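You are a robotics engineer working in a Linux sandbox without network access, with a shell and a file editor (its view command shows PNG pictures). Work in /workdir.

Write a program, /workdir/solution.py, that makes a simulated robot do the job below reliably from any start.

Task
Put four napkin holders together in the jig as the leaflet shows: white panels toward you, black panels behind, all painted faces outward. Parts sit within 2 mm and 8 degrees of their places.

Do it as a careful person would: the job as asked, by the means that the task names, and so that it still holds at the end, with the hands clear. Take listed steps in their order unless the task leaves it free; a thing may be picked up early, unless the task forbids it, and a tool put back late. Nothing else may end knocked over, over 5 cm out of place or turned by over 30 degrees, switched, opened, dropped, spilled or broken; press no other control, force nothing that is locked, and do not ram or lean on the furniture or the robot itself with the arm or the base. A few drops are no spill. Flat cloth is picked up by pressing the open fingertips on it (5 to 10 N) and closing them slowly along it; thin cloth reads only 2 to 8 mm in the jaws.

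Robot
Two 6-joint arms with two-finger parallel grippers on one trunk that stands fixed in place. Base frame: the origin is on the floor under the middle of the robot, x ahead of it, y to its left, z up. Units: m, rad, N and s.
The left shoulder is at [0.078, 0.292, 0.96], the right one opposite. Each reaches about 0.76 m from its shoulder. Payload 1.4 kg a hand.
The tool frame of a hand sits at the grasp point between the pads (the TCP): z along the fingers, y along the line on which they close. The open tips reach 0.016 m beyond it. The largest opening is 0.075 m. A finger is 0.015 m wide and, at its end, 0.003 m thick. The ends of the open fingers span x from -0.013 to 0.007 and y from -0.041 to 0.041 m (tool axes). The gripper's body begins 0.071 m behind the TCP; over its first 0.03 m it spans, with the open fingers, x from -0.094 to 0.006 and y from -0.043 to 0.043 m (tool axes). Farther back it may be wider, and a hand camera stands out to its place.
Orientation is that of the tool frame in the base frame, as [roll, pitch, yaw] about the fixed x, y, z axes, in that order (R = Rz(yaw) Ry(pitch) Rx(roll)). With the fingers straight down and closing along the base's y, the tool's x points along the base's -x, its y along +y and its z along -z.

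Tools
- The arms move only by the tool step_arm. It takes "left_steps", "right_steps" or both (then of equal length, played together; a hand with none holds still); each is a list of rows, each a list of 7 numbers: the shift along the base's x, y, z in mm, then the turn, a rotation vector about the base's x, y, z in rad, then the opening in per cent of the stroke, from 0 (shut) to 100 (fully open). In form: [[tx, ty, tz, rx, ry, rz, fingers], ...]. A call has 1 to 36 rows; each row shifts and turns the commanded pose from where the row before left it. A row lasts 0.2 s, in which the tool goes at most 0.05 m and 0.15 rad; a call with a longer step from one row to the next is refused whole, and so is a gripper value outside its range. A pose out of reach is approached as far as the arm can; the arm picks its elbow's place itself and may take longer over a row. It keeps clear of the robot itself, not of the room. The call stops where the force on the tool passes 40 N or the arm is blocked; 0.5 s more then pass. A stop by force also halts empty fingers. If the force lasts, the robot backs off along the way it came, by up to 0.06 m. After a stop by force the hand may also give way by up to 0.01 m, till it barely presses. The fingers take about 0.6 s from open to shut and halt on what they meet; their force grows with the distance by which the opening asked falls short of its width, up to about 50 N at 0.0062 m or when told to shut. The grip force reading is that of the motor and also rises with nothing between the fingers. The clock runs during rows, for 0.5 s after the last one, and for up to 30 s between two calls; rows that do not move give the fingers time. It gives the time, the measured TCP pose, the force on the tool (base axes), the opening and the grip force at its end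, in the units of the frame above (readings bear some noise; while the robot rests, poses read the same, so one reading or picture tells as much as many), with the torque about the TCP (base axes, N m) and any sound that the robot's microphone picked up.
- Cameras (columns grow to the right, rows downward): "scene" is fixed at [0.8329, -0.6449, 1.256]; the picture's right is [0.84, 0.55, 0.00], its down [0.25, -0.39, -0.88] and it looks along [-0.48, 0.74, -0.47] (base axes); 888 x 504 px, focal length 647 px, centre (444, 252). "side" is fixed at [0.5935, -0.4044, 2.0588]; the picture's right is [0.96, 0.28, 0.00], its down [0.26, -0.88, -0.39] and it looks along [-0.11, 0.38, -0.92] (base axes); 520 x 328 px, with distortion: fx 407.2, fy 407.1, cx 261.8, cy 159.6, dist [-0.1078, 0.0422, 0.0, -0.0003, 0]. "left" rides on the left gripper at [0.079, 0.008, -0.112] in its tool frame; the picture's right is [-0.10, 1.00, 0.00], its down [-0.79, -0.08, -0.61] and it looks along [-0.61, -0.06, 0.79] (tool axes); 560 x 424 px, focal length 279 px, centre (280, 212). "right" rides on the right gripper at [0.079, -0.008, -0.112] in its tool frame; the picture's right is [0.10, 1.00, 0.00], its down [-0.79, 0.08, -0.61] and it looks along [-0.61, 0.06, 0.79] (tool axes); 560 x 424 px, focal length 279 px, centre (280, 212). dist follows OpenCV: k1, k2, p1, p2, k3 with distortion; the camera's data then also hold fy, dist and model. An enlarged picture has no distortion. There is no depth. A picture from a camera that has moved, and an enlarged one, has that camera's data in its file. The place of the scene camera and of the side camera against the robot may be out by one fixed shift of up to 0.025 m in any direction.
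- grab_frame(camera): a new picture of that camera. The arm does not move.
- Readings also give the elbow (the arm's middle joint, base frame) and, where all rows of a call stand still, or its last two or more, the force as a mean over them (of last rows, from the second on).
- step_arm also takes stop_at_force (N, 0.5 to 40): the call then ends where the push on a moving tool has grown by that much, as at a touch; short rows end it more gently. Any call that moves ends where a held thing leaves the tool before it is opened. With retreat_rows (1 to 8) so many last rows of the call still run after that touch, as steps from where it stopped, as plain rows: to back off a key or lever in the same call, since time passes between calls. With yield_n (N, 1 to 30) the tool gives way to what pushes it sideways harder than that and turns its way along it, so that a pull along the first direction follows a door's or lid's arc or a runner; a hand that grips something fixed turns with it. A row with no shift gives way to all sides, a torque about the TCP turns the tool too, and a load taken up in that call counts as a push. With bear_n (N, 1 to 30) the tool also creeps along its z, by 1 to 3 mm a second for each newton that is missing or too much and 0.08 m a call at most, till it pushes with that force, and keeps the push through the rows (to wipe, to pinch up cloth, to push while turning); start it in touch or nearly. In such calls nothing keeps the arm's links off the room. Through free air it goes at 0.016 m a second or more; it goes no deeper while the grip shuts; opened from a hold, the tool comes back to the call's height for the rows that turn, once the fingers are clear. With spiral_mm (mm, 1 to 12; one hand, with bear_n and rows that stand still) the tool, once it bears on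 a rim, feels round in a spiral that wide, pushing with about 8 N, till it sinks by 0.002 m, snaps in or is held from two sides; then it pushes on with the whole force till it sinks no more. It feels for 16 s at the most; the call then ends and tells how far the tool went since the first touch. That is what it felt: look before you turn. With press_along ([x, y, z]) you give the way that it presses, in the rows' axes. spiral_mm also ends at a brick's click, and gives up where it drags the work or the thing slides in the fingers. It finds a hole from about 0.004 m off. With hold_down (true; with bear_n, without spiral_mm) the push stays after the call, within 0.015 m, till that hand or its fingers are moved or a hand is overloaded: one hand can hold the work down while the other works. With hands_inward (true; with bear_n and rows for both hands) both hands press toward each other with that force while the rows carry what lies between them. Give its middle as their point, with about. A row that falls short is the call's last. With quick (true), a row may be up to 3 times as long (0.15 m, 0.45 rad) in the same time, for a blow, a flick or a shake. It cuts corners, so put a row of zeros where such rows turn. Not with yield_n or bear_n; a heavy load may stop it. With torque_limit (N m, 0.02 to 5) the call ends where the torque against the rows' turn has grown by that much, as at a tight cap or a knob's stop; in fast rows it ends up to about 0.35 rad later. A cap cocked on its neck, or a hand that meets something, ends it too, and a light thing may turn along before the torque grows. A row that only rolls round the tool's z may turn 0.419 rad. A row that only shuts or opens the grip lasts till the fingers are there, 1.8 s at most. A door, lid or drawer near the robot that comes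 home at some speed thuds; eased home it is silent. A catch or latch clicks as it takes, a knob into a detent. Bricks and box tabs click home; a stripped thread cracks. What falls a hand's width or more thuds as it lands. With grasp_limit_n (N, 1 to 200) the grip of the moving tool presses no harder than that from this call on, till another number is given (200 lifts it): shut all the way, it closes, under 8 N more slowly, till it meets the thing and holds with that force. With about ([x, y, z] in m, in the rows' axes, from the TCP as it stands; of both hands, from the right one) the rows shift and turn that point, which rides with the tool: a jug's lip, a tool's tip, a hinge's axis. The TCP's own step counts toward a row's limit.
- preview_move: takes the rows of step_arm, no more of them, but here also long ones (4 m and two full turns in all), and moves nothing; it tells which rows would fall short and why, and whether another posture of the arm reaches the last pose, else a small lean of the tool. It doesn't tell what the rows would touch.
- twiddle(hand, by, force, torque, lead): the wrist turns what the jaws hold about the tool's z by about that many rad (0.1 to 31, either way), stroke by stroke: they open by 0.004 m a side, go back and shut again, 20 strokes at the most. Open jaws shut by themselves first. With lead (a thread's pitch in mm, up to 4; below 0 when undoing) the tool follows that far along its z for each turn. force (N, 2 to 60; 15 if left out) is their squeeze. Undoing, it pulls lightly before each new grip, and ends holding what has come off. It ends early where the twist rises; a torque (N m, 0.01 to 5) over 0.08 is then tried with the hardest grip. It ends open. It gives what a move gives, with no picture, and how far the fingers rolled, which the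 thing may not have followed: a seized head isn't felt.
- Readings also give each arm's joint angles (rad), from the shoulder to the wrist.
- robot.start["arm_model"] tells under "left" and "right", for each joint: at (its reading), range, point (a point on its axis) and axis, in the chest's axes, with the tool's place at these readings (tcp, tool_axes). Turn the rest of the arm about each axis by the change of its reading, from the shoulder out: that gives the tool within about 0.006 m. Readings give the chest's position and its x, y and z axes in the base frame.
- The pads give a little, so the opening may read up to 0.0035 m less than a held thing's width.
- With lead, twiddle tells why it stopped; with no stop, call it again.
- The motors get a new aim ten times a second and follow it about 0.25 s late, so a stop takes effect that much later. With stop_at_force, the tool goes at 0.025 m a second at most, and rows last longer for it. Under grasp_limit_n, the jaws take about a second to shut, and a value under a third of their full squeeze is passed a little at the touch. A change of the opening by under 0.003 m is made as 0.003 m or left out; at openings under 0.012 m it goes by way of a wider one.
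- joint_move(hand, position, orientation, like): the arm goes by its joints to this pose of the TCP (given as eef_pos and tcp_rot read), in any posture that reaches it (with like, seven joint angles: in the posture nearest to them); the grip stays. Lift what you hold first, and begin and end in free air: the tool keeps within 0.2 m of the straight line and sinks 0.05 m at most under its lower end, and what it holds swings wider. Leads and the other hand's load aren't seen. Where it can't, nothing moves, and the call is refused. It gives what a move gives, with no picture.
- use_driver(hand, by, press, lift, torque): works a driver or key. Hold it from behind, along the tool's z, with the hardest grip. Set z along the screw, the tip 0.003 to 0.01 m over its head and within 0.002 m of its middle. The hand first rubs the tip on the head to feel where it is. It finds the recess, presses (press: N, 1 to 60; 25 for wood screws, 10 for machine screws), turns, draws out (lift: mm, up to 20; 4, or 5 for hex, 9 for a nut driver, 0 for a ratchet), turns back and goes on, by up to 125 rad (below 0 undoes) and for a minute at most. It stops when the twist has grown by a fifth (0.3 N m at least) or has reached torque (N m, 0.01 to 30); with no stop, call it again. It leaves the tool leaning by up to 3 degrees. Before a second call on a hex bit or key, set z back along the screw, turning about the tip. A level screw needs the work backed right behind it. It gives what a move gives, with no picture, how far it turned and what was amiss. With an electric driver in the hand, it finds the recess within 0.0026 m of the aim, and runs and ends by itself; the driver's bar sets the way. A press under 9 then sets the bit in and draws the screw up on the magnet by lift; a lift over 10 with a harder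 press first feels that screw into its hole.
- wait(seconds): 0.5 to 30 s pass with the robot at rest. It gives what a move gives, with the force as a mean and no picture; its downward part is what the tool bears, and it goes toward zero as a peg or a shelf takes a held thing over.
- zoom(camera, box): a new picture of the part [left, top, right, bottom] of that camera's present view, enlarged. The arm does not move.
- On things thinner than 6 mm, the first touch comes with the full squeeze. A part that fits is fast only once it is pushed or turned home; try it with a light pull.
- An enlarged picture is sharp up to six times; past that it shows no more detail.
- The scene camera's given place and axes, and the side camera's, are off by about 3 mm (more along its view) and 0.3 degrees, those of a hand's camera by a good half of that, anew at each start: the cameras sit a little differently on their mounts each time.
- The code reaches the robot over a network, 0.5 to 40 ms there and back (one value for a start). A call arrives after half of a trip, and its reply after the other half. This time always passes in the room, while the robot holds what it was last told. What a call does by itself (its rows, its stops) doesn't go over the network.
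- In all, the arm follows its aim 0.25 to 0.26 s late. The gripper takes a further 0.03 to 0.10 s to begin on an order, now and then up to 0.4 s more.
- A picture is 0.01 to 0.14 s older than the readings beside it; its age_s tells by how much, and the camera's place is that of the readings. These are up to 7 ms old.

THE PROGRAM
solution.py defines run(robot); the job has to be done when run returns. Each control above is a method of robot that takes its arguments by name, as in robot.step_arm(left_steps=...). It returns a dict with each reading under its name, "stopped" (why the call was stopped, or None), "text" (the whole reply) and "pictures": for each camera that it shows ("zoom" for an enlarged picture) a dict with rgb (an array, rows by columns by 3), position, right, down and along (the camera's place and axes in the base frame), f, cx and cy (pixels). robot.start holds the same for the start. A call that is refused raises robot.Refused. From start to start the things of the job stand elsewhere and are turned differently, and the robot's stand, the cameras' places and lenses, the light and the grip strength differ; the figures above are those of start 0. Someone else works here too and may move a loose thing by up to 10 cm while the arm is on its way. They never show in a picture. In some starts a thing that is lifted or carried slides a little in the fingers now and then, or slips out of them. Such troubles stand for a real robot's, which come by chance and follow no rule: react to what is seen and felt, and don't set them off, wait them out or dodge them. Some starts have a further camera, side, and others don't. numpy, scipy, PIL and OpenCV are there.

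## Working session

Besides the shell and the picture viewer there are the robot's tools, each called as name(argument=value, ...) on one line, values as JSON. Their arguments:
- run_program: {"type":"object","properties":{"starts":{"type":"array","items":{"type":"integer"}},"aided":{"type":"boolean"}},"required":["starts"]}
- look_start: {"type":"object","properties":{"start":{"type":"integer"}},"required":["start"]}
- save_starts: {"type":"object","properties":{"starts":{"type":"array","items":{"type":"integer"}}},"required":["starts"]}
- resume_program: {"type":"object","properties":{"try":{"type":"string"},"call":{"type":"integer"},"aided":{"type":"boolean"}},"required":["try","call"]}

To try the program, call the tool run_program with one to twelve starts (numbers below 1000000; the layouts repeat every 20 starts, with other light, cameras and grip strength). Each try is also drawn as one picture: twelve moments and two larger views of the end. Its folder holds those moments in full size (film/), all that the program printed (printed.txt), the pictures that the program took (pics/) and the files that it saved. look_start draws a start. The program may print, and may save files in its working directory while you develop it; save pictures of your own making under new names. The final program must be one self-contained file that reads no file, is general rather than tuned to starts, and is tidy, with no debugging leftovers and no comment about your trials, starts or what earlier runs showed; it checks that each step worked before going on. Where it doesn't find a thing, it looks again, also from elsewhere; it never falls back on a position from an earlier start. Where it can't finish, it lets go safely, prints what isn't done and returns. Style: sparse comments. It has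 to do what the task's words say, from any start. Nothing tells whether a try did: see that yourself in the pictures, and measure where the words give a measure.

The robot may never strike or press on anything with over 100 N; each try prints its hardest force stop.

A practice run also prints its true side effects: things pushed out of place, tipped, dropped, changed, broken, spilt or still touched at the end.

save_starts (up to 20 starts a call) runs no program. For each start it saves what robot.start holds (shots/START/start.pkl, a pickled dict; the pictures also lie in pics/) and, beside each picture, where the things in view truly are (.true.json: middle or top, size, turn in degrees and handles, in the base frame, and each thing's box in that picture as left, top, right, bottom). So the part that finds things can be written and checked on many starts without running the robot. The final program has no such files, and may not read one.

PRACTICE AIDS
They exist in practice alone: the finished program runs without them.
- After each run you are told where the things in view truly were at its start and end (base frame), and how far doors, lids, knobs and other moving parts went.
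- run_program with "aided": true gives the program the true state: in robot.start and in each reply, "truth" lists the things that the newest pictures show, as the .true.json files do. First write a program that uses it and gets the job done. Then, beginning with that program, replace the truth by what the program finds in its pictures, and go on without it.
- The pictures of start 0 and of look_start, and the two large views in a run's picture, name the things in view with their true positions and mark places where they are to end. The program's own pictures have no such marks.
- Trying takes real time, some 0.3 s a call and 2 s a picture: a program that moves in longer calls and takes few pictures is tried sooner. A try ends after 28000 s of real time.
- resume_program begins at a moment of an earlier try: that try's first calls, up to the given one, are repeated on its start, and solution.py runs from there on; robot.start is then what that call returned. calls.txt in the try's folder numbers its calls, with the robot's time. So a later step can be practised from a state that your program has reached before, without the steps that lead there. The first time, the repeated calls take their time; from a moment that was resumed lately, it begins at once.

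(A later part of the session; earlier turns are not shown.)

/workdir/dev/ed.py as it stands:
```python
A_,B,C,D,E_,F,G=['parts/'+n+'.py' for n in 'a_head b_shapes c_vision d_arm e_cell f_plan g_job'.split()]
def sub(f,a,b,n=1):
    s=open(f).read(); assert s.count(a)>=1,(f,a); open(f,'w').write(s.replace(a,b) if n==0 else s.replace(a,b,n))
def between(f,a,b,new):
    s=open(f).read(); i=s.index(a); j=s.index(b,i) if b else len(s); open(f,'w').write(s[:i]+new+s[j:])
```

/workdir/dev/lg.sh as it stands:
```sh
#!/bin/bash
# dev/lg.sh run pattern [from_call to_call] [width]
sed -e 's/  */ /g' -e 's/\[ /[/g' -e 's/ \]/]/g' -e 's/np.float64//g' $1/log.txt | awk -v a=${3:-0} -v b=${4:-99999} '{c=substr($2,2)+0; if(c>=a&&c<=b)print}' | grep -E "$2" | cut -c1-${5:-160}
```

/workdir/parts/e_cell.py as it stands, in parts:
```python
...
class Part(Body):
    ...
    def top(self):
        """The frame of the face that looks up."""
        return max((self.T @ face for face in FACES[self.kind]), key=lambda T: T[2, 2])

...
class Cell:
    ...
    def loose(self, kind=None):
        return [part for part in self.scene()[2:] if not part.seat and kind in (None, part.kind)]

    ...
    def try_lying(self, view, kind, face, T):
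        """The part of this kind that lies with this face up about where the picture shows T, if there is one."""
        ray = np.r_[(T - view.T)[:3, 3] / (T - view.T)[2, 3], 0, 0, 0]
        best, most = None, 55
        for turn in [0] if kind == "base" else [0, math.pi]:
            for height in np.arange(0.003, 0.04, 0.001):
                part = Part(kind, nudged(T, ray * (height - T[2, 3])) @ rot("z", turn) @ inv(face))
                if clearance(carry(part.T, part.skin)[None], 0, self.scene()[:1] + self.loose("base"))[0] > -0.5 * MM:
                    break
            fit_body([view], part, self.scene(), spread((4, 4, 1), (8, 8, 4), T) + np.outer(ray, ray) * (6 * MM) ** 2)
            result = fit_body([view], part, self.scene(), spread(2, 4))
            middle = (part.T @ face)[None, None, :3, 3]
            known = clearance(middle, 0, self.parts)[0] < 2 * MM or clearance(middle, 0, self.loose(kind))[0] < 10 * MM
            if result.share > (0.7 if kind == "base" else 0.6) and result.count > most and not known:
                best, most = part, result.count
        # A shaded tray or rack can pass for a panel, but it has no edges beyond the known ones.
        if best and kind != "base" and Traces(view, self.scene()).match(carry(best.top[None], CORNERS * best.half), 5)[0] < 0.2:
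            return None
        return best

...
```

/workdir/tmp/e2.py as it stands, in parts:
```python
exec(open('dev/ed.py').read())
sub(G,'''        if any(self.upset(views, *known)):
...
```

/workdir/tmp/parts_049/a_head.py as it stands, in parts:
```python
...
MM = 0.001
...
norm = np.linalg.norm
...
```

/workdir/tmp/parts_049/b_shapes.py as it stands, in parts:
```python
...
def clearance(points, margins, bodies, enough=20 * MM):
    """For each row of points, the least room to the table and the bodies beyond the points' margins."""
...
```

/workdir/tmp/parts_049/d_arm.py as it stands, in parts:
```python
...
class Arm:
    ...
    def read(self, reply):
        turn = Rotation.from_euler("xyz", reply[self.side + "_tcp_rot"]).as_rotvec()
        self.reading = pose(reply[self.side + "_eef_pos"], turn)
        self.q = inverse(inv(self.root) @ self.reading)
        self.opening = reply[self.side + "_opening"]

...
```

```bash
cd /workdir && cat parts/b_shapes.py | sed -n 1,174p
```

```text
# ---------------------------------------------------------------- shapes

TABLE_HEIGHT, TABLE_EDGE, TABLE_END = 0.74, -0.195, 0.52
# Colours as they look on a face that is turned up; upright faces are shaded.
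GREEN, GREY, CHAR = (92, 142, 102), (112, 112, 117), (30, 27, 24)
WOOD, HOLLOW, RIM = (226, 186, 108), (192, 152, 86), (46, 36, 28)
WHITE, SLOT, PAPER, METAL = (235, 230, 215), (45, 40, 32), (255, 255, 250), (62, 62, 62)
PAINT = {"base": WHITE, "white": (238, 238, 230), "black": (72, 72, 72)}
SHADE = np.float32([0.735, 0.7, 0.63])


class Solid:
    """A convex solid: corners, face planes with their colours, and edges (corner, corner, face, face)."""

    def __init__(self, corners, normals, colours, edges=()):
        self.corners, self.normals, self.offsets = corners, normals, (normals @ corners.T).max(1)
        self.colours, self.edges = np.float32(colours), np.array(edges, int)
        self.low, self.high = corners.min(0), corners.max(0)
        self.marking = (self.high - self.low).min() < 0.1 * MM


class Body:
    def __init__(self, solids, T=None, rides=False):
        self.solids, self.T, self.rides = solids, np.eye(4) if T is None else T, rides
        self.corners = np.vstack([solid.corners for solid in solids])


def prism(ring, low, high, top, side, bottom=None, frame=np.eye(4), top_ring=None):
    """A solid over an anticlockwise outline, in millimetres."""
    n = len(ring)
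    lower, upper = np.c_[ring, np.full(n, low)], np.c_[top_ring or ring, np.full(n, high)]
    run = np.roll(lower, -1, axis=0) - lower
    outward = np.cross(run, upper - lower)
    outward = outward / norm(outward, axis=1)[:, None]
    normals = np.vstack([outward, [0, 0, -1], [0, 0, 1]]) @ frame[:3, :3].T
    edges = []
    for i in np.flatnonzero(norm(run, axis=1) > 2.8):
        j = (i + 1) % n
        edges.append((n + i, n + j, i, n + 1))
        if high - low > 0.5 and not top_ring:
            edges.append((i, j, i, n))
        if high - low > 0.5 and outward[i] @ outward[i - 1] < 0.5:
            edges.append((i, n + i, i, (i - 1) % n))
    return Solid(carry(frame, np.vstack([lower, upper]) * MM), normals, [side] * n + [bottom or side, top], edges)


def oblong(x0, x1, y0, y1, radii=(0, 0, 0, 0)):
    ring = []
    for k, (x, y) in enumerate([(x1, y1), (x0, y1), (x0, y0), (x1, y0)]):
        r, diagonal = radii[k], (k + 0.5) * math.pi / 2
        cx, cy = x - r * np.sign(math.cos(diagonal)), y - r * np.sign(math.sin(diagonal))
        turns = (k + np.linspace(0, 1, 6 if r else 1)) * math.pi / 2
        ring += [(cx + r * math.cos(a), cy + r * math.sin(a)) for a in turns]
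    return ring


def mirrors(ring):
    """An outline and its mirror images in both axes."""
    return [[(sx * x, sy * y) for x, y in ring][::sx * sy] for sx in (1, -1) for sy in (1, -1)]


def hull(*boxes):
    """The convex hull of boxes, each given by its x, y and z values in millimetres."""
    corners = np.vstack([grid(*box).T for box in boxes]) * MM
    shell = ConvexHull(corners)
    normals = np.unique(shell.equations[:, :3].round(6), axis=0)
    return Solid(corners[shell.vertices], normals, [METAL] * len(normals))


def moved(solid, T):
    return Solid(carry(T, solid.corners), solid.normals @ T[:3, :3].T, solid.colours, solid.edges)


def skin(solid, spacing):
    """Points along the edges and face diagonals of a solid."""
    faces = ConvexHull(solid.corners).simplices
    pairs = {tuple(sorted(pair)) for face in faces for pair in itertools.combinations(face, 2)}
    lines = [np.linspace(*solid.corners[[a, b]], 2 + int(norm(solid.corners[a] - solid.corners[b]) / spacing))[1:-1]
             for a, b in sorted(pairs)]
    return np.vstack([solid.corners] + lines)


def station_solids():
    solids = [prism(oblong(-135, 135, -95, 95, [7] * 4), 0, 12.2, HOLLOW, CHAR)]
    rims = [oblong(-13.5, 13.5, -95, 95), oblong(-47, 47, -20.5, 20.5), *mirrors(oblong(-47, 47, 71.5, 95))[:2],
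            *mirrors(oblong(81, 135, 71.5, 95, (7, 0, 0, 0))), *mirrors(oblong(81, 135, -20.5, 20.5))[::2],
            *mirrors(oblong(114.5, 135, -71.5, 71.5))[::2]]
    solids += [prism(ring, 12.2, 16, WOOD, CHAR) for ring in rims]
    # The rims show their edges on the pockets' floor, but are solid right down to the table.
    for rim in solids[1:]:
        rim.offsets[-2] = rim.low[2] = 0
    solids += [prism(ring, 0, 18.9, GREY, CHAR) for ring in mirrors(oblong(167.5, 292.5, -90, 90, [5] * 4))[::2]]
    solids += [prism(ring, 18.9, 18.92, SLOT, SLOT) for y in (24, 72)
               for ring in mirrors(oblong(179, 281, y - 1.6, y + 1.6))]
    solids += [prism(ring, 0, 3, GREY, CHAR) for ring in mirrors(oblong(330, 420, -85, 85, [3] * 4))[::2]]
    solids += [prism(ring, 3, 14.9, GREY, CHAR) for x in (332, 412) for ring in mirrors(oblong(x, x + 6, -83, 83))[::2]]
    return solids


def base_solids():
    """Origin in the middle of the painted top."""
    slots = [prism(ring, z, z + 0.02, SLOT, SLOT, frame=frame) for z, frame in ((0, np.eye(4)), (5.1, rot("x", math.pi)))
             for ring in mirrors(oblong(18.85, 37.15, 18.5, 21.5))]
    return [prism(oblong(-50, 50, -25.1, 25.1), -5.1, 0, WHITE, CHAR, WOOD)] + slots


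def panel_solids(colour):
    """Origin in the middle of the lower edge, painted face towards -y."""
    upright = rot("x", 90 * DEG)
    tabs = [prism(oblong(x - 9, x + 9, -5.1, 0), -1.45, 1.45, WOOD, WOOD, WOOD, upright) for x in (-28, 28)]
    return [prism(oblong(-50, 50, 0, 68.9, (8, 8, 0, 0)), -1.45, 1.45, PAINT[colour], RIM, WOOD, upright)] + tabs


def leaflet_solids(half_width=210):
    """Origin in the middle of the front foot."""
    sideways = rot("z", 90 * DEG) @ rot("x", 90 * DEG)
    wedge = prism([(0, 0), (193, 0), (134, 265)], -half_width, half_width, GREEN, PAPER, GREEN, sideways)
    wedge.edges = wedge.edges[np.any(wedge.edges[:, 2:] == 2, axis=1)]
    return [wedge]


def fingertip_solids(opening):
    half = opening / MM / 2 + 0.2
    roots, ends = oblong(-23, 6, half + 0.2, half + 6.3), oblong(-5.3, 5.6, half, half + 3.1)
    return [prism(root, -4, 16, METAL, METAL, top_ring=end) for root, end in zip(mirrors(roots)[:2], mirrors(ends))]


@functools.cache
def finger_solids(opening):
    solids = []
    for side in (1, -1):
        tip, neck, waist, heel, plate = ((xs, side * (opening / MM / 2 + np.array([0, thick])), zs) for xs, thick, zs in [
            ((-6.5, 5.6), 3.2, 16), ((-27, 6.5), 8, -6), ((-47, 7), 24, -24), ((-60, 7), 34, -36),
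            ((-93, 7), 34, (-42, -60))])
        solids += [hull(tip, neck), hull(neck, waist), hull(waist, heel, plate)]
    return solids


SHAPES = {"base": base_solids(), "white": panel_solids("white"), "black": panel_solids("black")}
SKINS = {kind: np.vstack([skin(solid, 25 * MM) for solid in solids if not solid.marking]) for kind, solids in SHAPES.items()}
# The middles of the painted and the raw face, z outward.
FACES = {"base": [np.eye(4), shift(z=-0.0055) @ rot("x", math.pi)],
         "white": [shift(0, side * 0.00145, 0.0345) @ rot("x", -side * 90 * DEG) for side in (-1, 1)]}
FACES["black"] = FACES["white"]
PALM = [hull(((-95, 7), (-44, 44), (-60, -101))), hull(((-80, -8), (-36, 36), (-101, -166))),
        hull(((76, 106), (-22, 22), (-112, -144))), hull(((-8, 80), (-16, 16), (-118, -140)))]
LINKS = [hull(((-35, 35), (-48, 48), (-40, 298))),
         hull(((-35, 35), (-40, 40), (-35, 35)), (-85, (-30, 30), (-10, 40)), ((-32, 32), (-36, 36), (220, 284))),
         hull(((-32, 32), (-40, 40), (-106, -42)), ((-90, 34), (-34, 34), (-32, 32)))]
TRUNK = [hull(((-100, 153), (-390, 390), (-125, -41))), hull(((-35, 35), (-35, 35), (-41, 900))),
         hull(((-90, 90), (-90, 90), (-900, -125))), *(hull(((-5, 125), (y - 65, y + 65), (-41, 45))) for y in (-300, 300))]


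def clearance(points, margins, bodies, enough=20 * MM):
    """For each row of points, the least room to the table and the bodies beyond the points' margins."""
    flat, need = points.reshape(-1, 3), np.broadcast_to(margins, points.shape[:2]).ravel()
    room = np.minimum(flat[:, 2] - need, enough)
    x, y, z = np.ascontiguousarray(flat.T)
    reach = np.max(margins) + enough
    for body in bodies:
        corners = carry(body.T, body.corners)
        low, high = corners.min(0) - reach, corners.max(0) + reach
        near = np.flatnonzero((z < high[2]) & (x > low[0]) & (x < high[0]) & (y > low[1]) & (y < high[1]) & (z > low[2]))
        local = carry(inv(body.T), flat[near])
        for solid in body.solids:
            if len(near) and not solid.marking:
                beyond = np.maximum(np.maximum(solid.low - local, local - solid.high), 0)
                outside = np.sqrt(np.einsum("nk,nk->n", beyond, beyond))
                close = np.flatnonzero(outside < reach)
                distance = (local[close] @ solid.normals.T - solid.offsets).max(1)
                distance = np.where(outside[close] > 0, np.maximum(distance, outside[close]), distance)
                room[near[close]] = np.minimum(room[near[close]], distance - need[near[close]])
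    return room.reshape(points.shape[:2]).min(1)
```

```bash
cd /workdir && cp -r parts tmp/parts_050 && python3 - <<'EOF'
exec(open('dev/ed.py').read())
sub(E_, """            middle = (part.T @ face)[None, None, :3, 3]
            known = clearance(middle, 0, self.parts)[0] < 2 * MM or clearance(middle, 0, self.loose(kind))[0] < 10 * MM
""", """            middle = (part.T @ face)[:3, 3]
            twin = any(norm(other.top[:3, 3] - middle) < 0.025 for other in self.loose(kind))
            known = twin or clearance(middle[None, None], 0, self.parts)[0] < 2 * MM
""")
EOF
dev/lg.sh runs/050_start222 "CHOOSE|STROKE|SETBACK|STOP| r [0-9]+ cmd" 270 340 190 | cut -c1-190; python3 dev/t_strokes.py 'runs/050*' 12
```

```text
 754.5 c270 r 2 cmd [0.3 -0. -0.2 -0. 0. -0.3] got [0.1 0.1 1.6 0.2 0. -0.4] F [-3. -5. 0.] open 0.0 e0.63/0.87 
 757.1 c272 r 7 cmd [-0.3 -10.1 21.1 7.6 8.4 1.7] got [-1.9 -10.7 21.4 7.6 8.3 0.4] F [-3. -4. -0.] open 0.0 e0.69/0.93 
 758.0 c273 r 2 cmd [-0.4 -0.2 -1.1 0.5 0.3 -0.] got [0.1 -0.4 -1.7 0.1 0.3 0.1] F [1. 0. 1.] open 0.0 e0.69/0.93 
 760.9 c275 r 8 cmd [-91.4 35.5 5.9 1.1 12.1 7.8] got [-89.7 33.6 6.7 1.8 12.1 6.4] F [-0. 0. -1.] open 0.0 e0.72/0.96 
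 761.8 c276 r 2 cmd [-0.3 0.4 1.9 -0.3 -0.1 0.1] got [-0.5 1.3 2.9 0.1 -0.1 0.1] F [-1. -2. 0.] open 0.0 e0.71/0.95 
 761.8 c277 CHOOSE base [494.84 -117.31 8.08 -0.28 0.75 118.31] [(53.4)] None
 761.8 c277 STROKE right draw [490.04 -154.06 26.15 66.55 131.8 31.91] [-78.93 -28.73 0.] to [423.43 -143.31 5.5 0. -0. 118.31]
 786.3 c279 r 48 cmd [183.3 -72.4 -91. 109.2 28.6 -181.8] got [172.6 -70.5 -98.8 -65. -29.1 127.2] F [-3. -2. -0.] open 0.0 e0.77/1.01 
 787.2 c280 r 2 cmd [1.9 0.1 1.1 -0. 0.3 -0.4] got [3.5 0.3 4.2 0.1 0.2 -0.5] F [-4. -2. 0.] open 0.0 e0.73/0.97 
 789.4 c283 r 3 cmd [-1.1 -4. -33.1 0.3 -0.1 -0.2] got [-1.4 -4.4 -33.2 0.1 -0.1 -0.6] F [-1. 0. 2.] open 0.0 e0.79/1.03 {'stop_at_force': 28}
 790.3 c285 r 1 cmd [0.2 -0.3 -3.5 0.2 -0. 0.] got [-0.1 -0.8 -5.2 0.2 -0.1 0.] F [-1. -0. 1.] open 0.0 e0.81/1.05 {'stop_at_force': 28}
 791.4 c287 r 1 cmd [-0.7 -0.5 5.3 0. -0. 0.2] got [0.2 0.4 6.5 0.1 -0.1 0.3] F [3. 2. -1.] open 0.0 e0.81/1.05 {'stop_at_force': 28}
 792.3 c289 r 1 cmd [-1.5 0.7 -0.7 -0. 0.1 0.] got [-1.6 -0.3 -2.8 -0.2 0.2 0.] F [2. 1. -0.] open 0.0 e0.81/1.05 {'stop_at_force': 28}
 799.6 c291 r 33 cmd [-89.1 -35.5 0.1 0.4 0.1 0.] got [-89.7 -35.7 -0.5 0.3 -0.1 -0.2] F [1. 0. -1.] open 0.0 e1.49/1.73 {'stop_at_force': 28}
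 800.7 c292 r 3 cmd [-0.3 -0.2 30.2 0. -0. 0.] got [0. 0.8 30.3 -0. 0. 0.1] F [-1. -1. -1.] open 0.0 e1.47/1.72 
 806.0 c294 r 22 cmd [17. -26.1 69.7 24.6 32.7 -7.8] got [15.4 -22.6 77.6 25.6 31.9 -12.2] F [0. 0. -1.] open 0.0 e1.12/1.36 
 808.7 c296 r 6 cmd [-17.2 18.5 9.6 -6.7 -1.7 -2.9] got [-15.9 17.2 8.5 -7.2 -1.4 -2.] F [-0. -1. -0.] open 0.0 e1.11/1.35 
 809.6 c297 r 2 cmd [-1.1 -0. -0. -0.4 -0.4 -0.1] got [-2.6 -0.2 0.3 -0.4 -0.3 -0.3] F [3. 1. 0.] open 0.0 e1.13/1.37 
 813.4 c299 r 11 cmd [-40.9 45.4 18.3 2.5 12.2 6.] got [-36.5 44.5 23.9 2.9 11.3 5.] F [-3. -2. 0.] open 0.0 e0.85/1.09 
 814.3 c300 r 2 cmd [-1.7 0.6 -1.3 0.1 0.8 0.] got [-2. 0.8 -0.6 0.1 1. 0.1] F [-2. -3. -1.] open 0.0 e0.83/1.07 
 825.4 c303 r 47 cmd [-197. -288.1 124.9 -34.2 -33.9 91.1] got [-205.6 -280. 131.1 -18.5 -27.1 96.9] F [1. 1. 1.] open 0.0 e1.50/1.74 
 850.7 c308 r 49 cmd [-65.4 425.7 -117.7 -12.8 -36.7 158.3] got [-40.8 412. -132.2 -10.7 -31.6 161.2] F [-2. -4. -1.] open 0.0 e1.12/1.36 
 859.8 c310 r 13 cmd [274.6 -156.7 -8.1 -5.3 -1.1 -35.4] got [258.5 -155.5 -6.1 -5.3 -1.7 -34.4] F [-2. -3. -1.] open 0.0 e0.94/1.18 
 860.7 c311 r 2 cmd [0.9 -1.2 0.3 0. 0.5 -0.5] got [1.7 -1.4 1.5 0. 0.4 -0.5] F [-0. 1. 0.] open 0.0 e0.92/1.16 
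 860.7 c312 CHOOSE base [423.31 -150.1 6.51 1.26 -0.01 -77.86] [(-36.8)] ('right', array([47.41, -0. , 11.01, -166. , 0. , 69.61]), array([23.17]))
 871.8 c313 r 3 cmd [0. 0. 0. 0. 0. 0.] got [-0.7 -0.8 -2.3 -0.1 0.2 -0.3] F [1. -1. -2.] open 70.3 e0.92/1.17 
 878.3 c314 r 30 cmd [68. -25.5 -102. 38.9 45.8 -36.8] got [64.9 -25. -94.1 36. 44. -43.6] F [-4. -1. -0.] open 70.3 e0.47/0.71 
 880.5 c317 r 6 cmd [5.5 -0.2 -33.1 -0.4 0.5 -0.1] got [5.8 0.2 -32.4 -0.2 0.7 -0.3] F [-5. -3. 0.] open 70.3 e0.39/0.63 
 881.9 c319 r 4 cmd [3.2 0.8 -0.9 -0.1 -0. 0.1] got [2.6 -0.1 -2.3 -0. 0.1 -0.2] F [-5. -2. -0.] open 70.3 e0.34/0.57 
 883.0 c321 STOP stopped in row 3 (right hand): the force on the tool passed its limit at 40 N (the readings are from after the stop); the commanded pose is now the me
 883.0 c321 r 4 cmd [3.1 1.7 0.9 -0. -0.1 0.1] got [1.1 8.2 0.8 3.2 -0.6 1.6] F [5. 2. -1.] open 70.3 e0.33/0.58 
 884.4 c323 STOP stopped in row 2 (right hand): the force on the tool passed its limit at 40 N (the readings are from after the stop); the commanded pose is now the me
 884.4 c323 r 5 cmd [5.3 -1.9 -8.2 -2.9 -0.9 -1.3] got [-7.3 -9.7 -18. -1.8 2.7 -0.3] F [4. 2. -1.] open 70.3 e0.31/0.56 {'stop_at_force': 28}
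 885.6 c325 r 2 cmd [-3. -2.9 -0.1 0.6 0.7 0.7] got [-1. -0.8 3.7 0.4 0.1 0.4] F [3. 1. -1.] open 70.3 e0.31/0.56 
 885.6 c325 SETBACK the right arm is held back
 887.6 c326 STOP stopped in row 8 (right hand): the force on the tool passed its limit at 40 N (the readings are from after the stop); the commanded pose is now the me
 887.6 c326 r 9 cmd [-1.3 -0.6 45. 0. -0. -0.] got [-8.8 -4.8 32.9 -1.1 1.7 -0.1] F [6. 2. -1.] open 70.3 e0.33/0.56 
 896.4 c329 r 37 cmd [-1.6 6.4 99.9 -18.7 61.4 -125.8] got [2.4 4.7 98.7 -17.6 69.3 -121.] F [-3. -2. -1.] open 70.3 e0.43/0.67 
 897.5 c330 r 3 cmd [-1.5 -0.9 -2.9 0.3 0.2 -0.5] got [-2.7 -1.9 -5.5 -0.1 0.6 -0.7] F [4. 2. -1.] open 70.3 e0.49/0.73 
 901.3 c332 r 12 cmd [-3.2 -6.3 0.6 8.2 22.7 -32.7] got [-0.7 -5. 2.1 5. 20.9 -34.4] F [6. 3. -0.] open 70.3 e0.65/0.89 
 902.2 c333 r 2 cmd [-1. -0.3 -1.4 0.3 0.3 -0.] got [-1.3 -0.3 -1.3 0.4 0.3 -0.1] F [2. 1. 0.] open 70.3 e0.66/0.90 
 904.8 c335 r 7 cmd [-5.8 -5.3 -20.5 10.3 5.2 0.4] got [-4.8 -3.7 -19.5 10.3 5.1 -1.] F [3. 1. 0.] open 70.3 e0.83/1.07 
 908.2 c337 r 11 cmd [-78.6 117.5 19.1 -13.4 -19.6 17.9] got [-74.3 110.1 14. -13.7 -19.2 19.4] F [3. 3. -0.] open 70.3 e0.72/0.96 
 909.1 c338 r 2 cmd [-0.9 0.6 -0.7 -0.5 -0.5 0.4] got [-1.3 1.5 -0.8 -0.4 -0.6 0.7] F [5. 3. 1.] open 70.3 e0.71/0.96 
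L2 050_start222 4
  (425,-72 y137 t14) r push[47,-42] plan(466,-109 y138 t0) got(455,-89 y143 t8)
  (455,-89 y143 t8) r push[21,29] plan(472,-66 y143 t3) got(473,-65 y143 t2)
  (473,-65 y143 t2) r draw[14,-82] plan(486,-140 y143 t0) got(494,-117 y118 t0)
  (494,-117 y118 t0) r draw[-78,-28] plan(423,-143 y118 t0) got(423,-150 y102 t1) GRIP
L2 050_start242 3
  (425,-71 y137 t13) r push[47,-43] plan(466,-109 y137 t0) got(466,-104 y137 t2)
  (466,-104 y137 t2) r draw[-28,-48] plan(442,-145 y137 t0) got(439,-147 y149 t1)
  (439,-147 y149 t1) r draw[-60,-21] plan(386,-167 y149 t0) got(384,-176 y154 t0) GRIP
L7 050_start227 2
  (-362,136 y158 t2) l draw[-84,0] plan(-438,136 y158 t0) got(-440,132 y161 t0)
  (-440,132 y161 t0) l draw[-75,-27] plan(-508,108 y161 t0) got(-502,113 y161 t9) GRIP
L9 050_start229 1
  (133,46 y100 t0) r draw[-33,-12] plan(106,36 y100 t0) got(106,41 y100 t0) GRIP
L9 050_start249 1
  (133,46 y100 t0) r draw[-33,-12] plan(106,37 y100 t0) got(100,39 y94 t0) GRIP
L12 050_start212 3
  (444,-42 y178 t10) r push[35,0] plan(472,-42 y178 t0) got(464,-39 y0 t9)
  (464,-39 y0 t9) r push[24,0] plan(480,-39 y0 t0) got(468,-40 y0 t1)
  (468,-40 y0 t1) r draw[14,-82] plan(481,-115 y0 t0) got(474,-121 y14 t2) GRIP
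L12 050_start232 2
  (445,-41 y178 t10) r push[35,-1] plan(473,-42 y178 t0) got(470,-44 y179 t1)
  (470,-44 y179 t1) r draw[14,-82] plan(484,-119 y179 t0) got(472,-112 y36 t0) GRIP
L15 050_start215 1
  (428,-90 y156 t13) r push[-33,-77] plan(410,-157 y175 t0) got(433,-109 y179 t3) GRIP
L19 050_start219 1
  (452,19 y113 t11) r draw[11,-63] plan(462,-35 y113 t0) got(335,-29 y86 t16) GRIP
```

```bash
cd /workdir && cat dev/mockall.sh dev/build.sh dev/main_t.py; timeout 560 dev/mockall.sh 0 19 2>&1 | tail -30
```

```text
#!/bin/bash
# dev/mockall.sh first last
cd /workdir; m=$(( ($1+$2)/2 ))
(OMP_NUM_THREADS=1 python3 dev/mock.py $(seq $1 $m) > tmp/m1.txt 2>&1 & OMP_NUM_THREADS=1 python3 dev/mock.py $(seq $((m+1)) $2) > tmp/m2.txt 2>&1; wait)
cat tmp/m1.txt tmp/m2.txt | grep -E "^[0-9]+ |Error" | cut -c1-${3:-220}
#!/bin/bash
# dev/build.sh [main [checkpoint.pkl]] -> dev build with logging; no argument: final build
cd /workdir
if [ -z "$1" ]; then cat parts/*.py | grep -v '^ *log(' > solution.py; else
cat parts/*.py dev/debug.py dev/$1.py > solution.py
python3 -c "
import sys,zlib,base64
print('STATE=%r'%(base64.b64encode(zlib.compress(open(sys.argv[1],'rb').read())).decode() if len(sys.argv)>1 else ''))" $2 >> solution.py; fi
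python3 -c "import ast;ast.parse(open('solution.py').read())"
def run(robot):
    DUMP["fits"]=DUMPALL; ROBOT[0]=robot
    t=time.process_time()
    job=restore(STATE) if STATE else Job(robot); cell=job.cell
    try:
        if not STATE: cell.survey()
        job.work()
        print("DONE")
    except Setback as e: print("GAVE UP",e)
    except Exception: traceback.print_exc()
    if cell.rig: job.leave()
    print("cpu %.0f"%(time.process_time()-t), "setbacks:", SETBACKS)
DUMPALL=True
0 ok 16s sim 923 pL iL|pL iL|pL iL|pR lR pL iL|pL hL hR iL|pL hL hR iL|pL iL|pL iL|pL hL hR iL|pR hR iL|pL iL|pL iL|
1 ok 34s sim 821 pR iR|pR iR|pR iR|d pL lL pR iR|pR iR|pR hR hL iR|pR iR|pR iR|pR iR|pR iR|pR iR|pR iR|
2 ok 32s sim 1091 pL iL|pR iR|pL iL|d d d pR lR pL iL|pL hL hR iL|pL hL hR iL|pL iL|pL iL|pL hL hR iL|pR hR iL|pL iL|pL hL hR iL|
3 ok 19s sim 958 pR iR|pL iL|pR iR|pL iL|pL hL hR iL|pL hL hR iL|pL iL|pL iL|pL hL hR iL|pR hR iL|pL iL|pL iL|
4 ok 18s sim 1002 pL iL|pL iL|pR iR|pL iL|pL hL hR iL|pL hL hR hL hR iL|pL iL|pL iL|pL hL hR iL|pR hR iL|pL iL|pL iL|
5 ok 21s sim 1025 pL iL|pL iL|pR iR|pL lL pL iL|pL hL hR iL|pL hL hR iL|pL iL|pL iL|pL hL hR iL|pR hR iL|pL iL|pL hL hR iL|
6 ok 19s sim 972 pL iL|pR iR|pR lR pL iL|pL lL pL iL|pL hL hR iL|pL hL hR iL|pL iL|pL iL|pL hL hR iL|pR hR iL|pL iL|pL iL|
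7 ok 63s sim 836 pR iR|pL lL pR iR|pR lR pR iR|d d pL lL pR iR|pR iR|pR iR|pR iR|pR iR|pR iR|pR iR|pR iR|pR iR|
8 ok 24s sim 1059 pL iL|pR iR|pL iL|pR lR pR iR|pL hL hR iL|pL hL hR iL|pL iL|pL iL|pL hL hR iL|pR hR iL|pL iL|pL hL hR iL|
9 ok 28s sim 1011 pL iL|d pR iR|pL iL|pR lR pL iL|pL hL hR iL|pL hL hR iL|pL iL|pL iL|pL hL hR iL|pR hR iL|pL iL|pL iL|
10 ok 18s sim 926 pL iL|pL iL|pR iR|pR lR pL iL|pL hL hR iL|pL hL hR iL|pL iL|pL iL|pL hL hR iL|pR hR iL|pL iL|pL iL|
11 ok 31s sim 1011 pR iR|pL iL|d d pR lR pR iR|d pL iL|pL hL hR iL|pL hL hR iL|pL iL|pL iL|pL hL hR iL|pR hR iL|pL iL|pL iL|
12 ok 25s sim 981 pL iL|pR iR|pL iL|d pR lR pL iL|pL hL hR iL|pL hL hR iL|pL iL|pL iL|pL hL hR iL|pR hR iL|pL iL|pL iL|
13 ok 16s sim 1017 pL iL|pL iL|pL iL|pR lR pL iL|pL hL hR iL|pL hL hR iL|pL iL|pL iL|pL hL hR iL|pL hL hR iL|pL iL|pL hL hR iL|
14 ok 17s sim 1052 pL iL|pL iL|pL iL|d pR lR pL iL|pL hL hR iL|pL hL hR iL|pL iL|pL iL|pL hL hR iL|pR hR iL|pL iL|pL hL hR iL|
15 ok 23s sim 953 pL iL|pL iL|pR iR|d pR lR pL iL|pL hL hR iL|pL hL hR iL|pL iL|pL iL|pL hL hR iL|pR hR iL|pL iL|pL iL|
16 ok 17s sim 914 pL iL|pL lL pL iL|pL iL|pL iL|pL hL hR iL|pL hL hR iL|pL iL|pL iL|pL hL hR iL|pR hR iL|pL iL|pL iL|
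17 ok 22s sim 1028 pL iL|pR lR pL iL|pR lR pL iL|pL iL|pL hL hR !no free way for the right arm hR iL|pL hL hR iL|pL iL|pL iL|pL hL hR iL|pL hL hR iL|pL iL|pL iL|
18 ok 12s sim 693 pR iR|pR iR|pR iR|pL lL pR iR|pR iR|pR iR|pR iR|pR iR|pR iR|pR iR|pR iR|pR iR|
19 ok 29s sim 1073 pL iL|pR iR|pL lL pL iL|d d d pR lR pL iL|pL hL hR iL|pL hL hR iL|pL iL|pL iL|pL hL hR iL|pR hR iL|pL iL|pL iL|
```

```bash
cd /workdir && dev/build.sh main_t && df -h /workdir | tail -1 && du -sh runs 2>/dev/null
```

```text
/dev/vda        252G   19G   63G  24% /
18G	runs
```

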